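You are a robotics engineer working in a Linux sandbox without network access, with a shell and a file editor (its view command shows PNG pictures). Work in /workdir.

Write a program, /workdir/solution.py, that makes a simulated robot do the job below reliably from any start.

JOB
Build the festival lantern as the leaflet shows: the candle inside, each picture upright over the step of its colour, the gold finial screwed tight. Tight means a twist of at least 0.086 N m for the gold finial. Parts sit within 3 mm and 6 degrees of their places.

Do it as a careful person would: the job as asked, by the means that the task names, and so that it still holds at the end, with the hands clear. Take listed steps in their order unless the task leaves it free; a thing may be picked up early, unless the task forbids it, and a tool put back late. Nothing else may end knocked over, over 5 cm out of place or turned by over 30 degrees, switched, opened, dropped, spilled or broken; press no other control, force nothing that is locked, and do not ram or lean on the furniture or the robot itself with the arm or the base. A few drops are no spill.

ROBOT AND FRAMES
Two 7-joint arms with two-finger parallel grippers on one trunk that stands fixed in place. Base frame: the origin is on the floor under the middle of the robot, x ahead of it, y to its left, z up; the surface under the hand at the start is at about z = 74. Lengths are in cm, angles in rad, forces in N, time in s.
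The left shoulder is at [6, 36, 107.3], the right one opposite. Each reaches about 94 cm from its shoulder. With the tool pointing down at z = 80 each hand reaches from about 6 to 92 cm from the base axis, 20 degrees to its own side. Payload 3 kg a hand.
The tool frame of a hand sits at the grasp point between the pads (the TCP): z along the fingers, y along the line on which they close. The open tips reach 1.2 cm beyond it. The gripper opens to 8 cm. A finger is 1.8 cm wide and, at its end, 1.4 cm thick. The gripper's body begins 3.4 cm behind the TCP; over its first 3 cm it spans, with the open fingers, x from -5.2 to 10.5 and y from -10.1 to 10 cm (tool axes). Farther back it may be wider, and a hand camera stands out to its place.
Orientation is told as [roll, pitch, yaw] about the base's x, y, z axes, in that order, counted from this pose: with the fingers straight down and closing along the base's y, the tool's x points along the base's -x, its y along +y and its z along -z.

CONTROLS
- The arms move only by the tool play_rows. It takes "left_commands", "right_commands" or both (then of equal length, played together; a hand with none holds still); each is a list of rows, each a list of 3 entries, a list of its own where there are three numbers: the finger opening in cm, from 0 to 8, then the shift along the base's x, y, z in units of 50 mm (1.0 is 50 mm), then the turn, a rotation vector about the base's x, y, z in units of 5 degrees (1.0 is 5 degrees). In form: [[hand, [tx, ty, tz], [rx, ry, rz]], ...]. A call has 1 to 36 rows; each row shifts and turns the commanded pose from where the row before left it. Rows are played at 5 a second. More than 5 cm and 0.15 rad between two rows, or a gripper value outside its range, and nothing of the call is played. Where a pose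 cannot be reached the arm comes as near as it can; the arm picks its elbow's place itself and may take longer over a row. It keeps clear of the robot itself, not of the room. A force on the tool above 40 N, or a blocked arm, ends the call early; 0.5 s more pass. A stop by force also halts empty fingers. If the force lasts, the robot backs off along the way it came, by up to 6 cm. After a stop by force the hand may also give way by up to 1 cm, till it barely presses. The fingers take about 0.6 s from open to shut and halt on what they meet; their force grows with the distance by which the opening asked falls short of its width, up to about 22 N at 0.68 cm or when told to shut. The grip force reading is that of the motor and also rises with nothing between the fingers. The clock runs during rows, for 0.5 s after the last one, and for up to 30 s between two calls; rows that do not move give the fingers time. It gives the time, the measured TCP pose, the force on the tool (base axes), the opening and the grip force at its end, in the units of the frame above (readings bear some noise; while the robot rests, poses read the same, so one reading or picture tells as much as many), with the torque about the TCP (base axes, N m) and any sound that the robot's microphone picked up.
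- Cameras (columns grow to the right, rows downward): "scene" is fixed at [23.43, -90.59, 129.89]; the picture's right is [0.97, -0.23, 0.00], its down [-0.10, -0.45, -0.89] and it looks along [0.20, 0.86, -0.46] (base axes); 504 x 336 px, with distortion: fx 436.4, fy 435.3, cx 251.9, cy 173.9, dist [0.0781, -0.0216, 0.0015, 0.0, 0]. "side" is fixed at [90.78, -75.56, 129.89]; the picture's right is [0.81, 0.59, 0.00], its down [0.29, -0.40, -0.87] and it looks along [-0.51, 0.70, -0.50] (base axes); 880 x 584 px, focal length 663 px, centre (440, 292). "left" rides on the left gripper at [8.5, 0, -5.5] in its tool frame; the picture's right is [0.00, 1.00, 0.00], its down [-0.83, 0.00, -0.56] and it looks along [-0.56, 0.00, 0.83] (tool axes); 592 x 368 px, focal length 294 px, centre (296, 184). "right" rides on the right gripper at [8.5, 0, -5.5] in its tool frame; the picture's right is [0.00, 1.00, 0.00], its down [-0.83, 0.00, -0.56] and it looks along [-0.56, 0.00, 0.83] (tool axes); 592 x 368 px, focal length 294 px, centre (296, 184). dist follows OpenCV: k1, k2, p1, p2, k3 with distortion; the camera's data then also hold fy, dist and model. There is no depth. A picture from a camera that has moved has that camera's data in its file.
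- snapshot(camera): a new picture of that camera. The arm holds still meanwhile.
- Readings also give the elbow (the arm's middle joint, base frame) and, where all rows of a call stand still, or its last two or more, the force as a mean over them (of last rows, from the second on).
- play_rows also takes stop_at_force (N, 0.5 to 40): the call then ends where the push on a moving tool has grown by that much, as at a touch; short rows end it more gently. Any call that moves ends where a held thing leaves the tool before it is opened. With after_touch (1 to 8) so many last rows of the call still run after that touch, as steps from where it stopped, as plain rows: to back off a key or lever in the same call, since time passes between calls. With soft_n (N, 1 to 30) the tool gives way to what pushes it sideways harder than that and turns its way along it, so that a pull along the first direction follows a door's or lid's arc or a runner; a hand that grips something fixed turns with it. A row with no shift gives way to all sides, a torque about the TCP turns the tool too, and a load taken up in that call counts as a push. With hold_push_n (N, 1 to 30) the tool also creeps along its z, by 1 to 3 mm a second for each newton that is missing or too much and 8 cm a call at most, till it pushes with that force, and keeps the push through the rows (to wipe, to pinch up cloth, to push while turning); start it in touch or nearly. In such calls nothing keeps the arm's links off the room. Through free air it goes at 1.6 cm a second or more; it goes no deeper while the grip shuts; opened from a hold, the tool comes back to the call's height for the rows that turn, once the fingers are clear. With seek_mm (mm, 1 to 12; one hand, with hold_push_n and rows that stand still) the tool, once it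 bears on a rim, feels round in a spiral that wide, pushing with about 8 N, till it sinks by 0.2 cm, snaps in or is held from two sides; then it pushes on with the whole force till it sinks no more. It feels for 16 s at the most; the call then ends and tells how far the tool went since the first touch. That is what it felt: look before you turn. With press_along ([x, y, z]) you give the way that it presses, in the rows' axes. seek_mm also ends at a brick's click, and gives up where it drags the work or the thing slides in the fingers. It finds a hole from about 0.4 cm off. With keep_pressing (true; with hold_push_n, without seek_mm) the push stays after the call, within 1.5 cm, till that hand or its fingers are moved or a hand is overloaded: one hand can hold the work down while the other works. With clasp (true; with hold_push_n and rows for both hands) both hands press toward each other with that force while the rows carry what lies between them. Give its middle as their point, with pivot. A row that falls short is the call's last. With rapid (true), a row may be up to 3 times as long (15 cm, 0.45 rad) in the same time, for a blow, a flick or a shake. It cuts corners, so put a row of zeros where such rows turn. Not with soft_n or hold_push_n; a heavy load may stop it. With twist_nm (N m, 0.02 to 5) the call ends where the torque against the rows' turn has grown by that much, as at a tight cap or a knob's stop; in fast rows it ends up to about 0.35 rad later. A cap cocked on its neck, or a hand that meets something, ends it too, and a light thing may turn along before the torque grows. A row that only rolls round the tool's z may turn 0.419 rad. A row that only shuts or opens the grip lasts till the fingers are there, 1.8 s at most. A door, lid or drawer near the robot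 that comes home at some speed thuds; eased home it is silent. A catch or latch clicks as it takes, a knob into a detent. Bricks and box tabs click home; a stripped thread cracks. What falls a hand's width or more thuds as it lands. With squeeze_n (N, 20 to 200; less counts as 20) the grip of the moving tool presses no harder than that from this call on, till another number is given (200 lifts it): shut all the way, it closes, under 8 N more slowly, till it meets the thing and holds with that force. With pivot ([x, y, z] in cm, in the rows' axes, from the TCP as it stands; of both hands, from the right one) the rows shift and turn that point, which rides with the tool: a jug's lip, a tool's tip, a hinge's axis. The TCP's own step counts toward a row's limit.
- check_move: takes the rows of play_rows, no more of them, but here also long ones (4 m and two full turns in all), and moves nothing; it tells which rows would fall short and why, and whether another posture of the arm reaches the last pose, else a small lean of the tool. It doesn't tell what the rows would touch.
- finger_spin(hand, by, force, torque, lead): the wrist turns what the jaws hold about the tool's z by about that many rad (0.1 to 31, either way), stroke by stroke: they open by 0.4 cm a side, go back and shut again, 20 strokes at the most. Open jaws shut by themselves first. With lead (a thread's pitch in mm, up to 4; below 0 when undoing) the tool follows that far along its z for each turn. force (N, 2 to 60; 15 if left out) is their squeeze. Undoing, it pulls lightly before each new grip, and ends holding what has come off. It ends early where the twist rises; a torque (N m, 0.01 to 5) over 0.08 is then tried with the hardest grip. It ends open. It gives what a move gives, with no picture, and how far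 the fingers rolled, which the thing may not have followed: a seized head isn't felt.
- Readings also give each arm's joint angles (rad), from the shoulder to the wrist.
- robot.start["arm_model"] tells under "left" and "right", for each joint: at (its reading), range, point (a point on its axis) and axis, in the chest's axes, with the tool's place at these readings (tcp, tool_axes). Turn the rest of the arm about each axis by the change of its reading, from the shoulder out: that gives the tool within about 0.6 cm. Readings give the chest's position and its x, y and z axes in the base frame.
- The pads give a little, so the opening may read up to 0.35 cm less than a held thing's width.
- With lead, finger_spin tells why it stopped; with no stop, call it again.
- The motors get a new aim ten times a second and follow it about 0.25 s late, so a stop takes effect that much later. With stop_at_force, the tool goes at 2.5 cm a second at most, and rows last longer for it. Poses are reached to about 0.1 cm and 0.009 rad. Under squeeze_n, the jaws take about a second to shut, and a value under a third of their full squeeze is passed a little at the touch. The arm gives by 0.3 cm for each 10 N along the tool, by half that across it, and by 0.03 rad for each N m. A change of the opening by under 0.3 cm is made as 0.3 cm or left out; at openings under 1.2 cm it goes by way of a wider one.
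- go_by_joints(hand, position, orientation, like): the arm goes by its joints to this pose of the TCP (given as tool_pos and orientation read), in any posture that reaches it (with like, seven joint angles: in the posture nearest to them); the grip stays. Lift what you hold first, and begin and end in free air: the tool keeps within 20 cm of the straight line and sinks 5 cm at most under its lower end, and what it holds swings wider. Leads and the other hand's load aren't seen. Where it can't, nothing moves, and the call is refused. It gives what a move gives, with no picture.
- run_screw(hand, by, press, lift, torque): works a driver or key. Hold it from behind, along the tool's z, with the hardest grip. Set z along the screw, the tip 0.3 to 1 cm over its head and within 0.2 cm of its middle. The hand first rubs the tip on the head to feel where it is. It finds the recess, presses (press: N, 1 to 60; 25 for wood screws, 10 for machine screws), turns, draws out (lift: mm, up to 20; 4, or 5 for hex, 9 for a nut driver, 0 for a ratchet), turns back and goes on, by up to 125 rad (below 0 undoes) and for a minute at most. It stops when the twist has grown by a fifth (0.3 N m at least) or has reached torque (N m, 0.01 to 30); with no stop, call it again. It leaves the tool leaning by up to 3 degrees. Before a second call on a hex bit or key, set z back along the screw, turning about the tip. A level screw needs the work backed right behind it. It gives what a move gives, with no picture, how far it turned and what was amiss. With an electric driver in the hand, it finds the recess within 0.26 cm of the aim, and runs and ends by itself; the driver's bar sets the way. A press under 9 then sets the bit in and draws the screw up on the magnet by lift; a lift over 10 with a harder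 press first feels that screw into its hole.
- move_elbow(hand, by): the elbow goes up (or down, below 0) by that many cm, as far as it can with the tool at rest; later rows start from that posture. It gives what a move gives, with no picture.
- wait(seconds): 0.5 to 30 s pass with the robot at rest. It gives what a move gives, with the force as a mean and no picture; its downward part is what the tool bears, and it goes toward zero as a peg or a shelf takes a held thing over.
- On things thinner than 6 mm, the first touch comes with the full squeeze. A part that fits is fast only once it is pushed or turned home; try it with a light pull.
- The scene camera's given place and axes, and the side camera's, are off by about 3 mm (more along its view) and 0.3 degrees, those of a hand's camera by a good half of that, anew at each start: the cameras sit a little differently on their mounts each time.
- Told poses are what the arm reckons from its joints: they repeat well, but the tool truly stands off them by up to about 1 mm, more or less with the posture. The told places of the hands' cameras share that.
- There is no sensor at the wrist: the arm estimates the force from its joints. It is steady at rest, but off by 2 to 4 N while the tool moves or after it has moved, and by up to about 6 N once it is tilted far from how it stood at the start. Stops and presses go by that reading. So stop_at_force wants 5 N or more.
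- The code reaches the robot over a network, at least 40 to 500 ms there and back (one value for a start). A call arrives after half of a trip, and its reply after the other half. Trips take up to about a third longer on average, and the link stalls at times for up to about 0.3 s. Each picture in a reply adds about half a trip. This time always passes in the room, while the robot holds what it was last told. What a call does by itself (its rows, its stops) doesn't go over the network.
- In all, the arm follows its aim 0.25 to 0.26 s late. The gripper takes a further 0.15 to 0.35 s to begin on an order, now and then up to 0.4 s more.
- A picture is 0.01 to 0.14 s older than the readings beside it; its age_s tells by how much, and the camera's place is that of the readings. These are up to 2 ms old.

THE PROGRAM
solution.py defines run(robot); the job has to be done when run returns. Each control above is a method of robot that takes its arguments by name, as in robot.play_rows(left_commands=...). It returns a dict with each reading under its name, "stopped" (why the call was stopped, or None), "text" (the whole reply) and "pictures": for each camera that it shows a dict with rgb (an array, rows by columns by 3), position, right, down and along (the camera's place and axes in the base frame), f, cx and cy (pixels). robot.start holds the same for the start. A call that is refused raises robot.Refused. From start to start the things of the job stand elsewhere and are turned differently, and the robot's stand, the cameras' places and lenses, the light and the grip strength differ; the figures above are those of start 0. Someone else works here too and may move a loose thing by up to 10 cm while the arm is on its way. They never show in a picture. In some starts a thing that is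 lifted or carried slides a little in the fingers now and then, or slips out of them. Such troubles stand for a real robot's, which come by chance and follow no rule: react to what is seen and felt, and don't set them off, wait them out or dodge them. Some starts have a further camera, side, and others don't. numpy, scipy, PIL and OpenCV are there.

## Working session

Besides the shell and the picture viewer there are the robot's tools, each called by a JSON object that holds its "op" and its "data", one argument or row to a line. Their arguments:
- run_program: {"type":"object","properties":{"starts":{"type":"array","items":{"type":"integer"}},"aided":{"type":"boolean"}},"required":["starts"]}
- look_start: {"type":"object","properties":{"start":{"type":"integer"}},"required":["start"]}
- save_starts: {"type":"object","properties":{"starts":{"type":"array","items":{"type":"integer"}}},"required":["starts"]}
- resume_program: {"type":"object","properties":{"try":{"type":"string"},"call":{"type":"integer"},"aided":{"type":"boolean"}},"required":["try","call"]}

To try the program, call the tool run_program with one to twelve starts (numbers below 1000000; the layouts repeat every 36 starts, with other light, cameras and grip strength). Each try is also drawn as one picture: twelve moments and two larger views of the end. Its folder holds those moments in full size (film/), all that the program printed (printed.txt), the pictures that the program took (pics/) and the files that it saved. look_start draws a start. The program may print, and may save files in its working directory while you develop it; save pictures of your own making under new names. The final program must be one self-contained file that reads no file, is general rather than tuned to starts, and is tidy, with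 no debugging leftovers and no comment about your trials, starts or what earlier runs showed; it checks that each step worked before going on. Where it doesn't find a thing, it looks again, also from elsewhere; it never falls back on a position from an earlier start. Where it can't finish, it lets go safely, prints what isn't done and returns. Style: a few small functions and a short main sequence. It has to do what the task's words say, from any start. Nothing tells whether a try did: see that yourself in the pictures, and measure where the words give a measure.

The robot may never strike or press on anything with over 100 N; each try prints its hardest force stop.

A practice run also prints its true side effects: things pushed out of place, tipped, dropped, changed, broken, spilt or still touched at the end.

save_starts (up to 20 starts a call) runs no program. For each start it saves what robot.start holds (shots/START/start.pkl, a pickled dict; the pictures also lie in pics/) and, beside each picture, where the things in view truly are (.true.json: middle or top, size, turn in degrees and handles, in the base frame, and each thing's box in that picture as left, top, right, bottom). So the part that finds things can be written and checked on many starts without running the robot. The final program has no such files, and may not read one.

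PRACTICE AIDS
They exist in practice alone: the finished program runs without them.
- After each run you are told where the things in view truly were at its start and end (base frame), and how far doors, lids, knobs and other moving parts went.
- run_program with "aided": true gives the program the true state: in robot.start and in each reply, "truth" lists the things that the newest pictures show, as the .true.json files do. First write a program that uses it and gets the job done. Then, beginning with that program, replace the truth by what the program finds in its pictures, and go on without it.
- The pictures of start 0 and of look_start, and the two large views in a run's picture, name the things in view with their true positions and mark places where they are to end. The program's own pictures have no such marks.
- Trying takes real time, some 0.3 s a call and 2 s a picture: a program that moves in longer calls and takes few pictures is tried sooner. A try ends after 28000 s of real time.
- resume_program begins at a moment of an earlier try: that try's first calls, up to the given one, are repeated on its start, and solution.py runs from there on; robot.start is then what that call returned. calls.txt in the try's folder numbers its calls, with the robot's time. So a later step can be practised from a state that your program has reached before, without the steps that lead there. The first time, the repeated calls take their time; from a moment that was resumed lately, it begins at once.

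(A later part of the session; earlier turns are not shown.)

```bash
cd /workdir; cat src/3_arm.py
```

```text
# ---------------------------------------------------------------- moving

class Arm:
    """One arm with its gripper and camera."""

    def __init__(self, robot, side):
        self.robot, self.side, self.readings = robot, side, robot.start
        self.sign = 1 if side == 'left' else -1
        self.model = robot.start['arm_model'][side]
        self.chest = pose(robot.start['chest position'], turn_of(np.transpose(robot.start['chest axes'])))
        self.shoulder = put(self.chest, self.model['point'][1])
        self.opening = 8.0
        self.correction = np.eye(4)  # from the camera's told pose to its true one
        self.load = self.source = None  # the part in the fingers, and where it was taken
        self.grasp = self.hold = None  # the tool's pose in its frame as meant, and its pose in the tool's as seen

    def read(self, name):
        return np.array(self.readings[f'{self.side}_{name}'])

    def tool(self):
        turn = Rotation.from_euler('xyz', self.read('orientation')).as_rotvec()
        return pose(self.read('tool_pos'), turn) @ DOWN

    def coordinates(self, tool):
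        """Gives position, lean and yaw, the yaw unwound as the wrist can take it."""
        lean, yaw = lean_and_yaw(tool @ DOWN)
        easy = self.easy_yaw(tool[:3, 3])
        return np.r_[tool[:3, 3], lean, easy + wrap(yaw - easy)]

    def easy_yaw(self, point):
        x, y, _ = point - self.shoulder
        return np.arctan2(y, x) - self.sign * np.pi / 4

    def tool_at(self, angles):
        frame, model = self.chest, self.model
        for point, axis, angle in zip(np.array(model['point']), np.array(model['axis']), angles - model['at']):
            turned = pose(turn=axis * angle)
            frame = frame @ pose(point - put(turned, point)) @ turned
        return frame @ pose(model['tcp'], turn_of(np.transpose(model['tool_axes'])))

    def posture(self, tool):
        """Gives the joint angles that reach a pose with the elbow straight up."""
        def errors(angles):
            miss = inv(tool) @ self.tool_at(angles)
            return np.r_[miss[:3, 3], 30 * turn_of(miss), 3 * angles[2]]

        x, y, _ = tool[:3, 3] - self.shoulder
        first, limits = -self.sign * np.arctan2(y, x), np.transpose(self.model['range'])
        guess = np.clip((first, 0, 0, 2, 0, 1.1, first + self.sign * self.coordinates(tool)[6]), *limits)
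        return least_squares(errors, guess, bounds=limits, ftol=1e-4).x

    def swing(self, tool):
        """Goes to a pose by the joints, which keeps the elbow from drifting sideways."""
        angles = Rotation.from_matrix((tool @ DOWN)[:3, :3]).as_euler('xyz')
        self.readings = self.robot.go_by_joints(hand=self.side, position=tool[:3, 3].tolist(),
                                                orientation=angles.tolist(), like=self.posture(tool).tolist())

    def waypoints(self, path, step, turn_step=0.12):
        frames = [path[0]]
        for a, b in zip(map(self.coordinates, path), map(self.coordinates, path[1:])):
            turn = norm(b[3:6] - a[3:6]) + abs(b[6] - a[6])
            count = int(np.ceil(max(norm(b[:3] - a[:3]) / step, turn / turn_step, 1e-6)))
            frames += [pose(c[:3], c[3:6]) @ spin(c[6]) @ DOWN for c in np.linspace(a, b, count + 1)[1:]]
        return frames

    def rows(self, path, *steps):
        frames = self.waypoints(path, *steps)
        return [[self.opening, list((b - a)[:3, 3] / 5), list(np.degrees(turn_of(b @ inv(a))) / 5)]
                for a, b in zip(frames, frames[1:])]

    def strain(self, tool):
        """Rates how awkward a pose is for the arm; above about 15 it is hardly in reach."""
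        stretch = norm(self.wrist(tool) - self.shoulder)
        twist = self.coordinates(tool)[6] - self.easy_yaw(tool[:3, 3])
        return ((max(stretch - 62, 0) / 2.2) ** 2 + (max(28 - stretch, 0) / 3) ** 2 + (twist / 1.5) ** 4
                + (tilt_of(tool @ DOWN) / 0.4) ** 2 + (max(-self.sign * (tool[1, 3] + 3) - 6, 0) / 4) ** 2)

    def wrist(self, tool):
        """Gives the middle of the wrist, which stands off the tool's axis toward the shoulder."""
        flange = put(tool, (0, 0, -20.7))
        aside = np.cross(np.cross(tool[:3, 2], self.shoulder - flange), tool[:3, 2])
        return flange + 8.8 * aside / norm(aside)

    def clearance(self, tool, boxes, balls):
        """Gives the least distance from the wrist and from boxes that ride on the tool to the balls and the board."""
        local, wrist = put(inv(tool), balls[:, :3])[:, None], self.wrist(tool)
        gaps = norm(np.maximum(np.maximum(boxes[:, 0] - local, local - boxes[:, 1]), 0), axis=2) - balls[:, 3:]
        floors = tool[2, 3] + (boxes * tool[2, :3]).min(1).sum(1) - BOARD
        floors[:2] += BOARD - TABLE + 0.3  # the tips may reach beside the board
        to_wrist = norm(balls[balls[:, 3] < 2, :3] - wrist, axis=1).min(initial=wrist[2] - BOARD)
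        return min(gaps.min(), floors.min(), to_wrist - 7.5)

    def foot(self):
        """Gives balls (x, y, z, radius) that fill the arm below its shoulder."""
        return np.insert(np.linspace(self.shoulder * (1, 1, 0) + (0, 0, TABLE), self.shoulder, 9), 3, 9, axis=1)

    def play(self, rows, **options):
        """Plays the rows and tells whether they ran to their end."""
        for k in range(0, len(rows), 36):
            self.readings = self.robot.play_rows(**{f'{self.side}_commands': rows[k:k + 36]}, **options)
            if self.load and self.read('finger_gap') < max(self.load.width - 0.6, 0.1):
                part, self.load = self.load, None
                part.pose = self.tool() @ self.hold
                raise Setback(f'the {part.name} left the fingers')
            if self.readings['stopped']:
                return False
        return True

    def move(self, *path, step=4.0, start=None, **options):
        return self.play(self.rows([self.tool() if start is None else start, *path], step), **options)

    def can_follow(self, *path):
        rows = self.rows([self.tool(), *path], 30, 0.7)
        return 'short' not in self.robot.check_move(**{f'{self.side}_commands': rows})['text']

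    def raise_elbow(self):
        """Brings the elbow back up if it has drifted out to the side."""
        across = np.cross(self.wrist(self.tool()) - self.shoulder, (0, 0, 1))
        if abs((self.read('elbow') - self.shoulder) @ across) > 9 * norm(across):
            self.readings = self.robot.move_elbow(hand=self.side, by=20)

    def grip(self, opening):
        self.opening = opening
        self.play([[opening, [0, 0, 0], [0, 0, 0]]] * 2)

    def screw(self, twist):
        """Turns what stands between the fingers clockwise, stroke by stroke; gives why it stopped, if it did."""
        self.readings = self.robot.finger_spin(hand=self.side, by=25, force=15, torque=twist, lead=1)
        return self.readings['stopped']

    def look(self):
        picture = self.robot.snapshot(camera=self.side)['pictures'][self.side]
        return View(picture, float(self.read('finger_gap')), self.correction)

    def calibrate(self):
        self.correction = find_correction(self.look(), float(self.read('finger_gap')))


def camera_at(point, yaw, slant):
    """Gives the tool pose that puts the camera at point, its view slant off the vertical."""
    tool = spin(yaw) @ pitch(np.arcsin(-MOUNT[0, 2]) - slant) @ DOWN
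    return pose(point - tool[:3, :3] @ MOUNT[:3, 3]) @ tool


def hand_boxes(opening):
    """Gives boxes (lowest and highest corner) that hold the hand, in the tool's frame."""
    half = opening / 2
    return np.array([[(-1, half, -1), (1, half + 1.45, 1.2)], [(-1, -half - 1.45, -1), (1, -half, 1.2)],
                     [(-1.2, half, -3.4), (1.2, half + 2.7, -1)], [(-1.2, -half - 2.7, -3.4), (1.2, -half, -1)],
                     [(-3.1, -10.2, -12), (3.1, 10.2, -3.4)], [(-5.2, -1.8, -12), (10.5, 1.8, -3.5)],
                     [(-7, -7, -32), (7, 7, -12)]])
```

```bash
cd /workdir; cat src/4_job.py
```

```text
# ---------------------------------------------------------------- the job

TRIES = 10
TWIST = 0.15  # N m, safely over the 0.086 that count as tight
HOVER = 0.6  # how far above its first contact a part is lined up
FIRM = np.array([0.2, 0.2, 0.08, 0.003, 0.003, 0.03])  # spread of a part that stands in the lantern
LEANING = np.array([0.08, 0.08, 0.03, 0.01, 0.01, 0.04])  # spread of a post about its foot
GRIPPED = np.array([0.15, 0.08, 0.3, 0.008, 0.012, 0.008])  # spread of a part in the fingers
END_FOR_END = up(POST_LENGTH) @ pitch(np.pi)
PITCHES = (0, -0.13, 0.13, -0.26, 0.26, -0.42, 0.42)  # of the hand against the part's axis
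LOOKOUTS = (((-17, 19, 0, 0.1), (-9, 19, 0, 0.5)),  # x and y from the plinth, yaw and slant of the left camera
            ((-10, 32, -QUARTER, 0.45), (10, 20, -QUARTER, 0.45)),
            ((-16, 12, 0, 0.4), (3, 30, -1.2, 0.35)))


def backed(tool, distance):
    return tool @ up(-distance)


def at_height(tool, height):
    return up(max(height - tool[2, 3], 0)) @ tool


def apart(a, b):
    """Gives the distance and the angle between two poses."""
    return norm((a - b)[:3, 3]), norm(turn_of(inv(a) @ b))


def variants(part):
    return [spin(2 * np.pi * k / part.turns) for k in range(part.turns)]


def grasp_of(part, angle):
    """Gives the tool's pose in the part's frame, pitched by angle and with the palm clear of the part."""
    grasp = up(part.grip + 0.7 * abs(np.sin(angle))) @ pitch(angle) @ DOWN
    return backed(grasp, max(-2.8 - put(inv(grasp), part.shape.corners)[:, 2].min(), 0))


def ways_to(part, goals):
    """Gives the grasps that bring a standing part to one of the goals, each with these goals and a cost."""
    return [(grasp_of(part, angle), goals, 15 * abs(angle)) for angle in PITCHES]


def ways_upright(part, spots):
    """Gives the grasps for a lying part, each with the goals at which it stands or falls upright and a cost."""
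    ways, long = [], part.name == 'post'
    ends = (np.eye(4), END_FOR_END)[:1 + long]
    for end, waist, lean, side in product(ends, part.waists, (0.8, 0.6, 0.4, 0.2, 0), (0, np.pi)):
        angle = tilt_of(part.pose @ end) - lean
        grasp = pose((-max(1.8 - part.shape.high[0], 0), 0, waist)) @ pitch(-angle) @ spin(side) @ DOWN
        tilt = 0 if long else max(angle - (0.8 if side else 0.43), 0)
        stance = part.resting(pitch(tilt), BOARD)
        stance = up(max(BOARD + 1.7 - (stance @ grasp)[2, 3], 0)) @ stance @ inv(end)
        goals = [pose(spot) @ spin(k * np.pi / 6) @ stance for spot in spots for k in range(12)]
        ways.append((end @ grasp, goals, 25 * tilt + 3 * tilt_of(end)))
    return ways


def tidy_pose(part):
    """Stands a part that is nearly upright straight, and turns a leaning round one so that a grasp is level."""
    lean, yaw = lean_and_yaw(part.pose)
    if norm(lean) < (0.08 if part.turns == ROUND else 0.025):
        lean = np.zeros(3)
    if part.turns == ROUND and lean.any():
        yaw += wrap(np.arctan2(-lean[0], lean[1]) - yaw, 2 * np.pi / part.turns)
    part.pose = pose(part.middle(), lean) @ spin(yaw) @ pose(-part.shape.middle)


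class Job:
    def __init__(self, robot):
        self.robot = robot
        self.arms = [Arm(robot, 'left'), Arm(robot, 'right')]
        self.plinth, self.parts = make_kit()
        self.lookouts = cycle(LOOKOUTS)
        self.views = []  # from the last survey
        self.tried = Counter()  # how often each part was gone for by each arm in each way
        self.tight = False

    def scene(self):
        return [part for part in (self.plinth, *self.parts) if part.pose is not None]

    def built(self):
        return [self.plinth, *(part for part in self.parts if part.seated)]

    def lantern(self):
        return Part('lantern', joined(*self.built()), pose=self.plinth.pose)

    # ------------------------------------------------------------ getting about

    def obstacles(self, arm, skip=None):
        """Gives balls (x, y, z, radius) on the parts, the racks and the feet of the arms."""
        points = [put(part.pose, np.vstack([part.shape.corners, part.shape.points[::3]]))
                  for part in self.scene() if part not in (skip, arm.load)]
        racks = [put(part.home, np.linspace((-2.5, 0, 0.3), (2.5, 0, 0.3), 5) * (part.name != 'post', 1, 1))
                 for part in self.parts if part.racked and part.home is not None]
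        return np.vstack([np.insert(cloud, 3, 0, axis=1) for cloud in points]
                         + [np.insert(cloud, 3, 1.2, axis=1) for cloud in racks]
                         + [other.foot() for other in self.arms])

    def park(self, but=None):
        """Takes the arms out of the way."""
        for arm in self.arms:
            spot = pose((48, 42 * arm.sign - 4, 117)) @ DOWN
            if arm is not but and apart(arm.tool(), spot)[0] > 2:
                self.cross(arm, spot)

    def travel(self, arm, goal):
        self.park(but=arm)
        self.cross(arm, goal)

    def reach(self, arm, goal):
        self.travel(arm, goal)
        if apart(arm.tool(), goal)[0] > 1:
            raise Setback(f'the {arm.side} arm falls short of its aim')

    def cross(self, arm, goal):
        """Goes up, across as low as is safe, and down to the goal."""
        start, boxes, balls = arm.tool(), hand_boxes(8), self.obstacles(arm)
        if arm.load:
            held = put(arm.hold, arm.load.shape.corners)
            boxes = np.vstack([boxes, [[held.min(0), held.max(0)]]])
        for height in np.arange(max(start[2, 3], goal[2, 3]), 118, 1.5).tolist() + [118]:
            leg = [at_height(start, height), at_height(goal, height)]
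            if all(arm.clearance(tool, boxes, balls) > 1.8 for tool in arm.waypoints(leg, 2, 0.2)):
                break
        if not arm.move(*leg, goal, step=3 if arm.load else 4):
            raise Setback(f'the {arm.side} arm was stopped on its way')
        if not arm.load:
            arm.raise_elbow()

    # ------------------------------------------------------------ finding things

    def survey(self):
        """Looks over the table, each time from other spots, and finds the lantern and the loose parts."""
        self.views = views = []
        centre = (55, 0) if self.plinth.pose is None else self.plinth.pose[:2, 3]
        for arm, (x, y, yaw, slant) in product(self.arms, next(self.lookouts)):
            spot = np.clip(centre[0] + x, 34, 72), np.clip(centre[1] + y * arm.sign, -44, 36), 118
            self.travel(arm, camera_at(spot, yaw * arm.sign, slant))
            views.append(arm.look())
        lantern = self.lantern()
        if search(lantern, views, []) < 0.7:
            raise Setback('the lantern is not to be seen')
        for part in self.built():
            part.pose = lantern.pose @ part.seat
        for part in self.built()[1:]:
            share, length = outline_match(part, views, self.built(), (True, 0.4, 4))
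            part.seated = share > 0.3 or length < 30
        loose = [part for part in self.parts if not part.seated]
        for part in sorted(loose, key=lambda part: -part.shape.high[:2].min()):
            known = part.pose
            part.seated = part is loose[0] and self.sits(part, views)
            if not part.seated:
                part.pose = known
                if search(part, views, self.scene()) < 0.9:
                    part.pose = known
                elif part.name == 'post' and known is not None:
                    part.pose = min(part.pose, part.pose @ END_FOR_END, key=lambda place: apart(place, known)[0])
        self.pair_posts()

    def pair_posts(self):
        """Gives each free corner the standing post that is as far to the left among the others."""
        posts = [part for part in self.scene() if part.name == 'post' and part.home is None]
        places = sorted((post.pose for post in posts), key=lambda place: place[1, 3])
        for post, place in zip(sorted(posts, key=lambda post: self.seat_of(post)[1, 3]), places):
            post.pose = place

    def free_spots(self, part):
        """Gives a few bare spots on the board, with room round them and not far from the part."""
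        spots = np.mgrid[34:72:2, -36:37:2, :1].reshape(3, -1).T
        rings = spots[:, None] + lathe('', (3.5, BOARD), (1.5, BOARD), sides=8)[0][1]
        spots = spots[np.any([sample(view.masks['green'] * view.clear, view.project(rings)).min(1) > 0.5
                              for view in self.views], axis=0)]
        balls = self.obstacles(self.arms[0], part)
        room = (norm(spots[:, None, :2] - balls[:, :2], axis=2) - balls[:, 3]).min(1)
        chosen = []
        for spot in spots[np.argsort(0.08 * norm((spots - part.middle())[:, :2], axis=1) - room.clip(0, 8))]:
            if len(chosen) < 4 and all(norm(spot - other) > 7 for other in chosen):
                chosen.append(spot)
        return chosen

    def look_from_two_sides(self, arm, hover):
        views = []
        for tool in (up(2) @ hover @ pose((0, -7 * arm.sign, 0)), hover):
            self.travel(arm, tool)
            views.append(arm.look())
        return views

    def locate(self, arm, part, hover):
        """Measures a loose part from beside and from where the hand hovers; tells if it lies as was thought."""
        before = part.pose
        if search(part, self.look_from_two_sides(arm, hover), self.scene(), part.middle()) < 0.9:
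            part.pose = None
            raise Setback(f'the {part.name} is not where it was')
        if part.name == 'post' and part.pose[:3, 2] @ before[:3, 2] < 0:
            part.pose = part.pose @ END_FOR_END
        tidy_pose(part)
        part.pose = min((part.pose @ turn for turn in variants(part)), key=lambda frame: apart(frame, before)[1])
        distance, angle = apart(part.pose, before)
        return distance < 0.8 and angle < (0.1 if part.lies() else 0.3)

    def measure_lantern(self, view, part):
        """Makes sure that the lantern is still there, and updates its pose and that of what the part rests on."""
        lantern, built = self.lantern(), self.built()
        rest = [other for other in self.scene() if other not in built]
        fit(lantern, [view], rest, FIRM)
        share, length = outline_match(lantern, [view], rest)
        if share < 0.5 and length > 40:
            raise Setback('the lantern is not where it was')
        if part.covers and any(arm.load for arm in self.arms):
            return
        change = lantern.pose @ inv(self.plinth.pose)
        for other in built:
            other.pose = change @ other.pose
        for other in part.rests_on:
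            spread = LEANING if other.name == 'post' else FIRM
            if outline_match(other, [view], self.scene())[1] > 15:
                fit(other, [view], self.scene(), spread, OUTLINE[-2:] + DETAIL, lantern.pose @ other.seat, np.eye(4))
                if outline_match(other, [view], self.scene())[0] < 0.35:
                    raise Setback(f'a {other.name} is out of its place')

    def seat_of(self, part):
        """Gives where the part belongs, going by the tops of what it rests on."""
        seat = self.plinth.pose @ part.seat
        if not part.rests_on:
            return seat
        tops = [pyramid('', (1, other.shape.high[2]))[0][1] for other in part.rests_on]
        meant = np.vstack([put(self.plinth.pose @ other.seat, top) for other, top in zip(part.rests_on, tops)])
        found = np.vstack([put(other.pose, top) for other, top in zip(part.rests_on, tops)])
        a, b = meant - meant.mean(0), found - found.mean(0)
        angle = np.arctan2(np.cross(a, b)[:, 2].sum(), (a * b)[:, :2].sum())
        return pose(found.mean(0)) @ spin(angle) @ pose(-meant.mean(0)) @ seat

    def sits(self, part, views):
        """Tells whether the views show the part in its seat, or somewhere on its thread."""
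        play = part.thread / 2
        part.pose = seat = up(play) @ self.seat_of(part)
        fit(part, views, self.scene(), (0.15, 0.15, 0.15 + play, 0.02, 0.02, 0.05))
        x, y, z = part.middle() - put(seat, part.shape.middle)
        share, length = outline_match(part, views, self.scene())
        if length < 20:  # blue on blue
            share = outline_match(part, views, self.scene(), (False, 0, 1))[0] - 0.1
        return norm((x, y, max(abs(z) - play, 0))) < 0.3 and apart(seat, part.pose)[1] < 0.09 and share > 0.5

    # ------------------------------------------------------------ taking things

    def plan(self, part, ways):
        """Chooses an arm, a grasp and one of its goals, and turns the part's frame to suit the grasp."""
        options = []
        boxes, balls = hand_boxes(part.width + 2), self.obstacles(self.arms[0], part)

        def effort(arm, tool, rise):
            strain = max(arm.strain(tool), arm.strain(up(rise) @ tool))
            if strain > 25:
                return np.inf
            room = min(arm.clearance(frame, boxes, balls)
                       for frame in (tool, backed(tool, 4), backed(tool, 8), up(5) @ tool))
            return strain + (4 * max(1.2 - room, 0) if room > 0.25 else np.inf)

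        for arm, (k, (grasp, goals, cost)) in product(self.arms, enumerate(ways)):
            cost += 2 * self.tried[part, arm, k]
            takes = [(effort(arm, part.pose @ turn @ grasp, 12), turn) for turn in variants(part)]
            if np.isfinite(min(take for take, _ in takes)):
                gives = [(effort(arm, goal @ grasp, part.depth + 3), goal) for goal in goals]
                options += [(take + give + cost, arm, k, turn, goal) for (take, turn), (give, goal) in product(takes, gives)]
        for total, arm, k, turn, goal in sorted(options, key=lambda option: option[0])[:20]:
            grasp = ways[k][0]
            take, give = part.pose @ turn @ grasp, goal @ grasp
            if np.isfinite(total):
                self.park(but=arm)
                if arm.can_follow(backed(take, 7), take, up(12) @ take, up(part.depth + 3) @ give, give):
                    self.tried[part, arm, k] += 1
                    part.pose = part.pose @ turn
                    return arm, grasp, goal
        raise Setback(f'no hand can bring the {part.name} to its place')

    def enclose(self, arm, part, grasp):
        """Goes down round the part, makes sure that it is still there and centres the fingers on it."""
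        self.reach(arm, backed(part.pose @ grasp, 6))
        arm.grip(part.width + 2)
        tool = arm.tool()
        for attempt in range(4):
            arm.move(part.pose @ grasp, start=tool, step=0.4, stop_at_force=10)
            view = arm.look()
            tool = view.tool
            fit(part, [view], self.scene(), FIRM)
            if outline_match(part, [view], self.scene())[0] < 0.5:
                break
            tidy_pose(part)
            if (abs((inv(tool) @ part.pose @ grasp)[:3, 3]) < (0.2, 0.06 + 0.04 * attempt, 0.2)).all():
                return
        self.let_go(arm, part)
        raise Setback(f'the fingers do not get round the {part.name}')

    def pick(self, arm, part, grasp):
        self.enclose(arm, part, grasp)
        arm.grip(0)
        if not max(part.width - 0.4, 0.1) < arm.read('finger_gap') < part.width + (1.2 if part.lies() else 0.4):
            self.let_go(arm, part)
            raise Setback(f'the fingers missed the {part.name}')
        arm.load, arm.source, arm.grasp, arm.hold = part, part.pose, grasp, inv(grasp)
        part.seated, part.home = False, part.pose if part.home is None else part.home
        arm.move(up(2) @ arm.tool(), step=0.7)
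        self.measure_hold(arm)

    def let_go(self, arm, part):
        arm.load = None
        arm.grip(part.width + 2)
        arm.move(backed(arm.tool(), 6), step=1.5)

    def measure_hold(self, arm):
        """Takes a picture and finds in it how the part sits in the fingers."""
        view, part = arm.look(), arm.load
        part.pose = view.tool @ arm.hold
        fit(part, [view], self.scene(), GRIPPED, OUTLINE + CREASES + DETAIL, view.tool @ inv(arm.grasp), arm.grasp)
        arm.hold = inv(view.tool) @ part.pose
        return view

    # ------------------------------------------------------------ putting things

    def line_up(self, arm, turn):
        """Brings the held part right over its seat."""
        part = arm.load
        rise = up(part.depth + HOVER)
        aside = pose((0, -4 if part.name.endswith('panel') else 0, 0.4))  # clear of the step of its colour
        self.reach(arm, rise @ self.seat_of(part) @ aside @ turn @ inv(arm.hold))
        view = self.measure_hold(arm)
        for attempt in range(8):
            part.pose = view.tool @ arm.hold
            if attempt < 3:
                self.measure_lantern(view, part)
            goal = rise @ self.seat_of(part) @ turn
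            if part.turns == ROUND:
                goal = goal @ spin(lean_and_yaw(inv(goal) @ part.pose)[1])
            shift, angle = (goal - part.pose)[:3, 3], apart(goal, part.pose)[1]
            if abs(shift[:2]).max() < 0.045 + 0.01 * attempt and angle < 0.012 and abs(shift[2]) < 0.2:
                return view.tool, pose(shift) @ view.tool
            arm.move((goal @ inv(part.pose) if angle > 0.007 else pose(shift)) @ view.tool, start=view.tool, step=0.5)
            view = arm.look()
        raise Setback(f'the {part.name} cannot be lined up')

    def find_grooves(self, arm, start, above):
        """Starts a panel between its posts and sways it, so that a post that rides on its edge drops on."""
        entered = up(-HOVER - 2) @ above
        if arm.move(entered, start=start, step=0.25, stop_at_force=8):
            arm.move(*(entered @ pose((0, y, 0)) for y in (0.3, -0.3, 0)), start=entered, step=0.07, stop_at_force=8)
        return arm.look().tool

    def lower(self, arm, start, end):
        """Goes down to the end pose or till something bears, and gives how much of the way is left."""
        if start[2, 3] - end[2, 3] > 4:
            if not arm.move(up(2) @ end, start=start, step=0.3, stop_at_force=8):
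                return arm.tool()[2, 3] - end[2, 3]
            start = arm.look().tool
        arm.move(up(-0.1) @ end, start=start, step=0.15, stop_at_force=8)
        return arm.tool()[2, 3] - end[2, 3]

    def insert(self, arm, turn):
        part = arm.load
        for _ in range(4):
            start, above = self.line_up(arm, turn)
            if part.name.endswith('panel'):
                start = self.find_grooves(arm, start, above)
            if self.lower(arm, start, up(part.slide + part.thread - HOVER - part.depth) @ above) < 0.3:
                return
            arm.move(above, step=0.5)
        raise Setback(f'the {part.name} does not go in')

    def check_seated(self, arm, part):
        view = arm.look()
        part.pose = self.seat_of(part)
        self.measure_lantern(view, part)
        if not self.sits(part, [view]):
            raise Setback(f'the {part.name} does not sit in its place')
        part.seated = True

    def set_down(self, arm, place):
        """Stands the held part at a place, feeling for the slot if that is in a rack, and lets go."""
        part = arm.load
        self.reach(arm, up(2.5) @ place @ inv(arm.hold))
        self.measure_hold(arm)
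        for aside in (0, 0.12, -0.12, 0.24, -0.24, 0):
            end = place @ inv(arm.hold) @ pose((0, aside, 0))
            arm.move(up(1.8) @ end, step=0.5)
            if self.lower(arm, arm.look().tool, end) < 0.5 or not part.racked:
                break
        part.pose = arm.tool() @ arm.hold
        self.let_go(arm, part)

    # ------------------------------------------------------------ the steps

    def stand_up(self, part):
        """Takes a part that lies, and stands it on a free spot of the board."""
        if not part.waists:
            raise Setback(f'the {part.name} lies so that it cannot be taken')
        for _ in range(3):
            arm, grasp, goal = self.plan(part, ways_upright(part, self.free_spots(part)))
            if self.locate(arm, part, backed(part.pose @ grasp, 7)):
                self.pick(arm, part, grasp)
                self.set_down(arm, goal)
                part.pose = pose(part.middle() * (1, 1, 0)) @ up(BOARD) @ spin(lean_and_yaw(arm.tool() @ DOWN)[1])
            if not part.lies():
                return

    def take_back(self, part):
        """Returns a part to where it came from, as what it rests on has to be fitted anew."""
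        arm, grasp, goal = self.plan(part, ways_to(part, [part.home @ turn for turn in variants(part)]))
        self.locate(arm, part, backed(part.pose @ grasp, 7))
        self.pick(arm, part, grasp)
        arm.move(up(part.depth) @ arm.tool(), step=0.7)
        self.set_down(arm, goal)

    def approach(self, part):
        """Plans how to fit a part and brings the hand over it; gives the arm, the grasp and the turn in the seat."""
        for _ in range(4):
            if part.lies():
                self.stand_up(part)
            seat = up(part.slide + 0.5) @ self.seat_of(part)
            arm, grasp, goal = self.plan(part, ways_to(part, [seat @ turn for turn in variants(part)]))
            if part.covers:
                self.travel(arm, up(part.depth + HOVER) @ goal @ grasp)
                self.measure_lantern(arm.look(), part)
            if self.locate(arm, part, backed(part.pose @ grasp, 7)):
                return arm, grasp, inv(seat) @ goal
        raise Setback(f'the {part.name} does not stay put')

    def install(self, part):
        if part.pose is None:
            raise Setback(f'the {part.name} is not to be seen')
        arm, grasp, turn = self.approach(part)
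        self.pick(arm, part, grasp)
        self.insert(arm, turn)
        self.let_go(arm, part)
        self.check_seated(arm, part)

    def tighten(self, finial):
        """Screws the finial down till the twist rises, and makes sure that it has come home."""
        arm, grasp = min(product(self.arms, (turn @ grasp_of(finial, 0) for turn in variants(finial))),
                         key=lambda option: option[0].strain(finial.pose @ option[1]))
        if not self.sits(finial, self.look_from_two_sides(arm, backed(finial.pose @ grasp, 5))):
            raise Setback('the finial is not on its stud')
        tidy_pose(finial)
        self.enclose(arm, finial, up(-0.1) @ grasp)
        stopped = None
        for _ in range(5):
            stopped = stopped or arm.screw(TWIST)
        self.let_go(arm, finial)
        if 'twist' not in (stopped or ''):
            raise Setback('the finial does not get tight')
        views = self.look_from_two_sides(arm, arm.tool())
        if not self.sits(finial, views) or (finial.pose - self.seat_of(finial))[2, 3] > 0.35:
            raise Setback('the finial has not come home')
        self.tight = True

    def free_hands(self):
        for arm in self.arms:
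            if arm.load:
                self.set_down(arm, arm.source)

    def carry_on(self):
        """Takes stock, and does in the leaflet's order what is still to do."""
        self.free_hands()
        self.survey()
        for part in reversed(self.parts):
            if part.seated and not all(other.seated for other in part.rests_on):
                self.take_back(part)
        for part in self.parts:
            if not part.seated:
                self.install(part)
        self.tighten(self.parts[-1])

    def attempt(self, step):
        """Runs a step and tells whether it went through."""
        try:
            step()
        except (Setback, self.robot.Refused) as setback:
            print(f'Setback: {setback}.')
            return False
        return True

    def get_ready(self):
        for arm in self.arms:
            arm.calibrate()
            arm.move(at_height(arm.tool(), 110))

    def build(self):
        for _ in range(TRIES):
            if self.attempt(self.carry_on):
                return
```

```bash
cd /workdir; cat dev/dbg.py dev/t_run.py dev/simu.py dev/ed.py dev/xp.py dev/hd.py dev/t_a.py
```

```text
# ---- development only
import pickle as _pk, time as _tm, functools as _ft
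np.set_printoptions(precision=3,suppress=True,linewidth=200)
_N=[0]; _pic=[0]
import builtins as _bi
def print(*a,**k):
    with open('log.txt','a') as f: _bi.print(*a,file=f)
    if not str(a[0]).startswith(('   [','[','===')): _bi.print(*a)
class _Rob:
    def __init__(s,r): s._r=r; s.start=r.start; s.Refused=r.Refused
    def __getattr__(s,n):
        f=getattr(s._r,n)
        def g(**k):
            r=f(**k); _N[0]+=1
            if n=='check_move' and 'short' in r['text']: print(f'   [{_N[0]}] check:',r['text'][:150])
            if r.get('stopped'): print(f'   [{_N[0]}] STOP',r['stopped'][:90],[(r.get(h+'_wrist_force'),r.get(h+'_tool_pos')) for h in('left','right') if h+'_commands' in k],r.get('sound'))
            if n=='move_elbow': print(f'   [{_N[0]}] move_elbow',k['hand'],r[k['hand']+'_elbow'],r['text'][:70].replace('\n',' | '))
            if n=='finger_spin' or 'twist_nm' in k or 'seek_mm' in k: print(f'[{_N[0]}]',n,r.get('stopped'),r.get('fingers rolled'),r.get('strokes'),[r.get(k['hand']+x) for x in('_tool_pos','_wrist_force')] if 'hand' in k else '')
            return r
        return g
def _tw(T): return np.r_[T[:3,3],turn_of(T)]
_fit=fit; _insearch=[0]; _shots={}
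def fit(part,views,scene,spread,*a,**k):
    p0=part.pose; _fit(part,views,scene,spread,*a,**k)
    if _insearch[0]: return
    m,n=outline_match(part,views,scene); e=misses(views,[nearest_edges(v,part,scene,DETAIL[-1]) for v in views],part.pose)
    print(f'   [{_N[0]}] fit {part.name}{" (held)" if np.array_equal(spread,GRIPPED) else ""} d={_tw(inv(p0)@part.pose)} out={m:.2f}/{n} det={(abs(e)<.5).mean() if len(e) else 0:.2f}/{len(e)}'+_true(part))
    _keep(part,views,scene,p0)
def _keep(part,views,scene,p0):
    if part.name=='lantern': return
    _shots.setdefault(_N[0],[]).append(dict(name=part.name,i=([_job.plinth]+_job.parts).index(part),before=p0,after=part.pose,poses=[p.pose for p in [_job.plinth]+_job.parts],views=[v.n for v in views],corr=[inv(v.told)@v.camera for v in views]))
_search=search
def search(part,views,scene,near=None):
    _insearch[0]=1; p0=part.pose; s=_search(part,views,scene,near); _insearch[0]=0
    print(f'   [{_N[0]}] search {part.name} {s:.2f} at {part.middle()} tilt {np.degrees(tilt_of(part.pose)):.1f} yaw {np.degrees(lean_and_yaw(part.pose)[1]):.1f}'+_true(part)); _keep(part,views,scene,p0); return s
_truth=[None]
def _true(part):
    th=_truth[0]
    if not th: return ''
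    if isinstance(th,dict): th=th.get('things',[])
    key={'top frame':'frame'}.get(part.name,part.name).replace(' panel',' picture')
    c=[t for t in th if key in t['name'] and 'centre' in t]
    if not c: return ''
    t=min(c,key=lambda t:norm(np.array(t['centre'])-part.middle()))
    return f" | err {(part.middle()-t['centre']).round(2)} yaw {np.degrees(wrap(lean_and_yaw(part.pose)[1]-np.radians(t['yaw']),QUARTER)):.1f} tilt {np.degrees(tilt_of(part.pose)):.1f}/{t['tilt']}"
_look=Arm.look; _views={}
def _look2(s):
    r=s.robot.snapshot(camera=s.side); p=r['pictures'][s.side]; v=View(p,float(s.read('finger_gap')),s.correction); v.n=_N[0]; p=dict(p,truth=r.get('truth')); _truth[0]=r.get('truth')
    _pk.dump((p,float(s.read('finger_gap'))),open(f'v{v.n:04d}.pkl','wb')); return v
Arm.look=_look2
def _log(cls,name,show):
    f=getattr(cls,name,None)
    if f is None: return
    def g(s,*a,**k):
        try: r=f(s,*a,**k)
        except Setback as e: print(f'[{_N[0]}] {name} SETBACK {e}'); raise
        t=show(s,r,*a)
        if t: print(f'[{_N[0]}] {name}',t)
        return r
    setattr(cls,name,g)
def _desc(a,T): c=a.coordinates(T); return f'{c[:3].round(1)} lean {np.degrees(norm(c[3:6])):.0f} yaw {np.degrees(c[6]):.0f} strain {a.strain(T):.1f}'
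_log(Job,'plan',lambda s,r,p,g,*a:f'{p.name}: {r[0].side} take {_desc(r[0],p.pose@r[1])} give {_desc(r[0],r[2]@r[1])}')
def _elb(a):
    c=np.cross(a.wrist(a.tool())-a.shoulder,(0,0,1)); return (a.read('elbow')-a.shoulder)@c/norm(c)
_cross=Job.cross
def _cross2(s,a,g):
    _cross(s,a,g); d=apart(a.tool(),g)
    if d[0]>0.4 or d[1]>0.03 or abs(_elb(a))>9: print(f'   [{_N[0]}] cross {a.side} short {d[0]:.2f} {d[1]:.2f} elbow {_elb(a):.1f} {a.read("elbow")} at {_desc(a,a.tool())}')
Job.cross=_cross2
def _posts():
    th=_truth[0] or []
    if isinstance(th,dict): th=th.get('things',[])
    return [t['tilt'] for t in th if 'post' in t['name']]
_log(Job,'find_grooves',lambda s,r,*a:f'posts {_posts()}')
_log(Arm,'calibrate',lambda a,r:f'{_tw(a.correction)}')
_log(Job,'pick',lambda s,r,a,*x:f"gap {a.read('finger_gap')} force {a.read('grip_force')}")
_log(Job,'line_up',lambda s,r,a,t:f"off {_tw(inv(s.seat_of(a.load)@t)@a.load.pose)} f {a.read('wrist_force')}")
_log(Job,'lower',lambda s,r,a,*x:f"left {r:.2f} f {a.read('wrist_force')} posts {_posts()}")
_log(Job,'check_seated',lambda s,r,a,p:f"{p.name} {_tw(inv(s.plinth.pose@p.seat)@p.pose)}")
_log(Job,'set_down',lambda s,r,a,p:'done')
_log(Job,'stand_up',lambda s,r,p:_ckpt('stood '+p.name))
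_log(Job,'tighten',lambda s,r,p:f'tight {_tw(inv(s.seat_of(p))@p.pose)}')
_log(Job,'survey',lambda s,r:_ckpt('survey'))
_log(Job,'install',lambda s,r,p:_ckpt(p.name))
def _ckpt(tag):
    _pk.dump(dict(n=_N[0],poses=[(p.pose,p.seated,p.home) for p in [_job.plinth]+_job.parts],corr=[a.correction for a in _job.arms],op=[a.opening for a in _job.arms]),open(f'ck{_N[0]:04d}.pkl','wb')); print(f'=== checkpoint {_N[0]} {tag}')
    _pk.dump(_shots,open('shots.pkl','wb'))
def _load(job,f):
    c=_pk.load(open(f,'rb')); _N[0]=c['n']
    for p,(a,b,st) in zip([job.plinth]+job.parts,c['poses']): p.pose,p.seated,p.home=a,b,st
    for a,x,o in zip(job.arms,c['corr'],c['op']): a.correction,a.opening=x,o
_init=Job.__init__
def _init2(s,robot):
    global _job; _job=s; _init(s,robot)
Job.__init__=_init2
_catch=Exception
def _guard(f):
    import traceback
    try: f()
    except _catch as e: print('CRASH',repr(e)[:200],[(t.name,t.lineno) for t in traceback.extract_tb(e.__traceback__)][-4:])
    finally: _pk.dump(_shots,open('shots.pkl','wb'))
def run(robot):
    job=Job(_Rob(robot))
    _guard(lambda:(job.get_ready(),job.build(),job.attempt(job.park),print('tight',job.tight,'cpu',round(_tm.process_time()))))
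# kinematic stand-in for the robot: catches code errors and shows plans. simu.py START [part_index x y yaw tilt]...
import sys,glob,json,pickle,os,time
import numpy as np
src=''.join(open(f).read() for f in sorted(glob.glob('src/[1-4]*.py')))+open('dev/dbg.py').read()+open('dev/t_run.py').read()
exec(compile(src,'all','exec'))
RGB=dict(red=(200,40,35),orange=(235,130,30),gold=(215,170,50),yellow=(235,220,50),blue=(40,90,190),purple=(130,60,190),cream=(235,235,195),brown=(45,40,38),green=(80,130,106),grey=(150,150,155),finger=(30,30,30))
class Sim:
    class Refused(Exception): pass
    def __init__(s,n):
        s.start=pickle.load(open(f'shots/{n}/start.pkl','rb')); s.r={k:v for k,v in s.start.items() if k not in('pictures','arm_model')}
        th={}
        for f in glob.glob(f'shots/{n}/pics/*.true.json'):
            d=json.load(open(f))
            for t in d['things'] if isinstance(d,dict) else d:
                if 'centre' in t: th[t['name'],tuple(t['centre'])]=t
        th=list(th.values()); s.plinth,s.parts=make_kit(); s.all=[s.plinth]+s.parts
        for p in s.all:
            key={'top frame':'frame'}.get(p.name,p.name).replace(' panel',' picture'); t=[t for t in th if key in t['name']][0]; th.remove(t)
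            p.pose=pose(t['centre'])@spin(np.radians(t['yaw']))@roll(np.radians(t['tilt']))@pose(-p.shape.middle)
        b=[t for t in th if 'board' in t['name']][0]
        s.fixed=[Part('board',Shape(box('green',(-37,37),(-17,17),(TABLE,BOARD))),pose=pose(b['centre'][:2]+[0])@spin(np.radians(b['yaw'])))]
        s.T={h:Arm(s,h).tool() for h in('left','right')}; s.gap=dict(left=8,right=8); s.held=dict(left=None,right=None); s.drop=None
    def reply(s,**k):
        for h,T in s.T.items():
            s.r[h+'_tool_pos']=T[:3,3].tolist(); s.r[h+'_orientation']=Rotation.from_matrix((T@DOWN)[:3,:3]).as_euler('xyz').tolist(); s.r[h+'_finger_gap']=s.gap[h]
            a=_job.arms[h=='right']; s.r[h+'_elbow']=((a.shoulder+a.wrist(T))/2+(0,0,25)).tolist()
        return dict(s.r,**{'stopped':None,'text':'',**k})
    def check_move(s,**k): return s.reply()
    def wait(s,**k): return s.reply()
    def move_elbow(s,**k): return s.reply()
    def finger_spin(s,**k): s.parts[-1].pose=s.plinth.pose@s.parts[-1].seat; return s.reply(stopped='the twist rose')
    def play_rows(s,left_commands=None,right_commands=None,**k):
        for h,rows in(('left',left_commands),('right',right_commands)):
            for g,t,r in rows or []:
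                assert norm(t)<=1 and norm(r)<=1.72,(t,r)
                T=s.T[h]; s.T[h]=T=pose(T[:3,3]+5*np.array(t),np.radians(5*np.array(r)))@pose((0,0,0),turn_of(T))
                if s.held[h]:
                    p,H=s.held[h]; p.pose=T@H
                    if g>s.gap[h]+.1: s.held[h]=None; s.gap[h]=g; s.rest(p)
                    elif s.drop and s.drop[0] is p and T[2,3]>92: p.pose=s.drop[1]; s.drop=None; s.held[h]=None; s.gap[h]=0
                else:
                    s.gap[h]=g
                    for p in s.parts if g==0 else []:
                        q=put(inv(p.pose)@T,np.mgrid[-.8:.9:.4,-3:3:.05,-.8:1.1:.3].reshape(3,-1).T); ins=np.any([(q@pl[:,:3].T+pl[:,3]).max(1)<0 for pl in p.shape.planes],axis=0)
                        y=put(inv(T)@p.pose,q[ins])[:,1]
                        if len(y) and y.min()<.3 and y.max()>-.3 and np.ptp(y)<5.5: s.gap[h]=max(np.ptp(y),.3); s.held[h]=p,inv(T)@p.pose; break
        return s.reply()
    def rest(s,p):
        lean,yaw=lean_and_yaw(p.pose)
        if p.name=='post' and norm(lean)>2.5: p.pose=p.pose@END_FOR_END; lean,yaw=lean_and_yaw(p.pose)
        for q in s.parts:
            seat=s.plinth.pose@q.seat
            if q.name==p.name and apart(seat,p.pose)[0]<1.2: p.pose=min((up(p.thread)@seat@t for t in variants(p)),key=lambda f:apart(f,p.pose)[1]); return
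        stance=spin(yaw) if norm(lean)<.7 else pose(turn=turn_of(p.pose))
        if p.middle()[2]<84: p.pose=pose(p.middle()*(1,1,0))@p.resting(stance,BOARD)
    def snapshot(s,camera):
        C=s.T[camera]@MOUNT; v,u=np.mgrid[:368,:592]; rays=np.stack([(u-295.5)/294,(v-183.5)/294,np.ones(u.shape)],-1).astype('f')
        depth=np.full(u.shape,1e9); im=np.full((368,592,3),170.)
        hand=Part('',Shape(finger_solids(s.gap[camera])),pose=s.T[camera])
        for p in s.all+s.fixed+[hand]:
            F=inv(C)@p.pose
            for (col,c),pl in zip(p.shape.solids,p.shape.planes):
                q=put(F,c); px=q[:,:2]/np.maximum(q[:,2:],.1)*294+(295.5,183.5); (a,b),(e,f)=np.int32(px.min(0).clip(0,600)),np.int32(px.max(0).clip(0,600))+2
                R=rays[b:f,a:e]
                if not R.size or q[:,2].max()<0: continue
                n=pl[:,:3]@F[:3,:3].T; rate=R@n.T+1e-9; t=-(pl[:,3]-n@F[:3,3])/rate
                en=np.where(rate<0,t,-1e9); k=en.argmax(2); en=en.max(2); hit=(en<np.where(rate>0,t,1e9).min(2))&(en>0)&(en<depth[b:f,a:e])
                depth[b:f,a:e][hit]=en[hit]; im[b:f,a:e][hit]=(np.array(RGB[col])*(.72+.28*(n@C[:3,:3].T@(.35,.5,.8)))[:,None])[k[hit]]
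        th=[dict(name={'top frame':'frame'}.get(p.name,p.name).replace(' panel',' picture'),centre=p.middle(),yaw=np.degrees(lean_and_yaw(p.pose)[1]),tilt=round(np.degrees(tilt_of(p.pose)))) for p in s.all]
        return s.reply(truth=th,pictures={camera:dict(rgb=np.uint8(cv2.GaussianBlur(im,(0,0),.6)),position=C[:3,3],right=C[:3,0],down=C[:3,1],along=C[:3,2],f=294,cx=296,cy=184)})
if __name__=='__main__':
    sim=Sim(int(sys.argv[1])); Arm.calibrate=lambda a:None; TRIES=3; _catch=KeyboardInterrupt
    if len(sys.argv)>2:
        i,x,y,yaw,tilt=map(float,sys.argv[2:7]); p=sim.parts[int(i)]; sim.drop=p,pose((x,y,0))@p.resting(spin(yaw)@roll(tilt),BOARD)
    d=f'runs/sim{os.environ.get("S","")}'; os.system(f'rm -rf {d}; mkdir -p {d}'); os.chdir(d)
    run(sim)
    print('off seat:',[(p.name,round(e,2)) for p in sim.parts if (e:=min(norm(put(sim.plinth.pose@q.seat,q.shape.middle)-p.middle()) for q in sim.parts if q.name==p.name))>.1])
def sub(f,a,b):
    f={'g':'src/1_geometry.py','v':'src/2_vision.py','a':'src/3_arm.py','j':'src/4_job.py','d':'dev/dbg.py'}.get(f,f)
    s=open(f).read(); assert s.count(a)==1,(s.count(a),a); open(f,'w').write(s.replace(a,b))
def func(f,name,new):
    import re
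    f={'g':'src/1_geometry.py','v':'src/2_vision.py','a':'src/3_arm.py','j':'src/4_job.py','d':'dev/dbg.py'}.get(f,f)
    L=open(f).read().split('\n'); i=[k for k,l in enumerate(L) if re.match(rf'\s*def {name}\(',l)]; assert len(i)==1,(name,i); i=i[0]
    ind=len(L[i])-len(L[i].lstrip()); j=i+1
    while j<len(L) and (not L[j].strip() or len(L[j])-len(L[j].lstrip())>ind): j+=1
    while not L[j-1].strip(): j-=1
    L[i:j]=new.strip('\n').split('\n') if new.strip() else []
    open(f,'w').write('\n'.join(L))
# helpers for physics experiments (aided)
def _th(key,cam='side'):
    r=_job.robot.snapshot(camera=cam); th=r['truth']; th=th['things'] if isinstance(th,dict) else th
    _th.n=getattr(_th,'n',0)+1; cv2.imwrite(f'x{_th.n:02d}.png',np.uint8(r['pictures'][cam]['rgb'])[:,:,::-1])
    t=[t for t in th if key in t['name']]; return t[0] if t else None
def _say(tag,a,cam='side'):
    t=_th('purple',cam); print(_th.n,tag,t and (t['centre'],t['yaw'],t['tilt']),a.read('tool_pos'),a.read('finger_gap'),a.read('wrist_force')); return t
def _T(x,y,z,yaw=0,p=0,r=0): return pose((x,y,z))@spin(yaw)@pitch(p)@roll(r)@DOWN
def _go(a,T,h=99): a.move(at_height(a.tool(),h),at_height(T,h)); a.swing(at_height(T,h)); a.move(T,step=2)
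def _lay(a,x,y,z,yaw):
    t=_th('purple'); c=t['centre']; _go(a,_T(c[0],c[1],90)); a.grip(2.3); a.move(_T(c[0],c[1],83.8),step=1); a.grip(0)
    T=pose((x,y,z+.25))@spin(yaw)@roll(.3)@up(8.6)@DOWN; a.move(up(12)@a.tool(),step=1); _go(a,T); a.grip(8); a.move(up(12)@a.tool(),step=2)
def _resume(robot):
    import base64
    open('ck.pkl','wb').write(base64.b64decode(_CK))
    r=_Rob(robot); r.start=dict(robot.start); r.start.update({k:v for k,v in robot.wait(seconds=0.5).items() if k!='pictures'})
    if 'arm_model' not in r.start: r.start['arm_model']={h:{'point':[None,[6,36*s,0]]} for h,s in(('left',1),('right',-1))}
    job=Job(r); _load(job,'ck.pkl'); _N[0]+=1; return job
def run(robot):
    r=_Rob(robot); r.start=dict(robot.start); job=Job(r); L,a=job.arms
    t=_th('purple'); u=np.array([1.,0,0])
    def drag(x,dx,N,z=77.3):
        a.grip(4); _go(a,_T(x,-21,z,QUARTER),84); a.move(up(-1.2)@a.tool(),step=.15,stop_at_force=5); a.play([[4,[0,0,0],[0,0,0]]]*4,hold_push_n=N); f0=a.read('wrist_force')
        a.move(pose((dx,0,0))@a.tool(),step=.4,hold_push_n=N); print('drag',dx,N,f0); t=_say('dragged',a); a.move(up(3)@a.tool()); return t
    drag(44,3,15); drag(47,-3,15); drag(56,-4,15); t=drag(51,3,15)
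    for phi in (.45,.33):
        t=drag(t['centre'][0]-2,57.6-t['centre'][0],10); g=3.5
        E=np.array(t['centre'])+(5.25,0,-.1)
        R0=spin(-QUARTER)@roll(-phi)@DOWN; c=put(R0,(0,g/2,1.24)); R0=R0@spin(np.pi); at=lambda p:pose(p-c)@R0; y=put(spin(-QUARTER)@roll(-phi)@DOWN,(0,1,0))
        a.grip(g); _go(a,at(np.r_[(E+u)[:2],76]),84); s=a.look().tool; a.move(up(-2.2)@s,start=s,step=.1,stop_at_force=5); s=a.look().tool
        a.move(up(.03)@s,pose((-1.4,0,.03))@s,start=s,step=.3); s=a.look().tool
        for g2 in (2.8,2.2,1.7,1.3,0.9):
            s2=pose(y*(g-max(g2,1.3))/2)@s; a.move(s2,start=a.look().tool,step=.2); a.grip(g2)
        _say('pinched',a,'right'); a.move(pose((-.2,0,1))@a.tool(),step=.15); _say('up1',a,'right'); a.grip(0); a.move(pose((-.5,0,2))@a.tool(),step=.2); t=_say('up3',a,'right')
        if t['tilt']<86: a.move(pose((-3,0,5))@a.tool(),step=.4); _say('up8',a,'right'); break
        a.grip(4); a.move(up(4)@a.tool())
```

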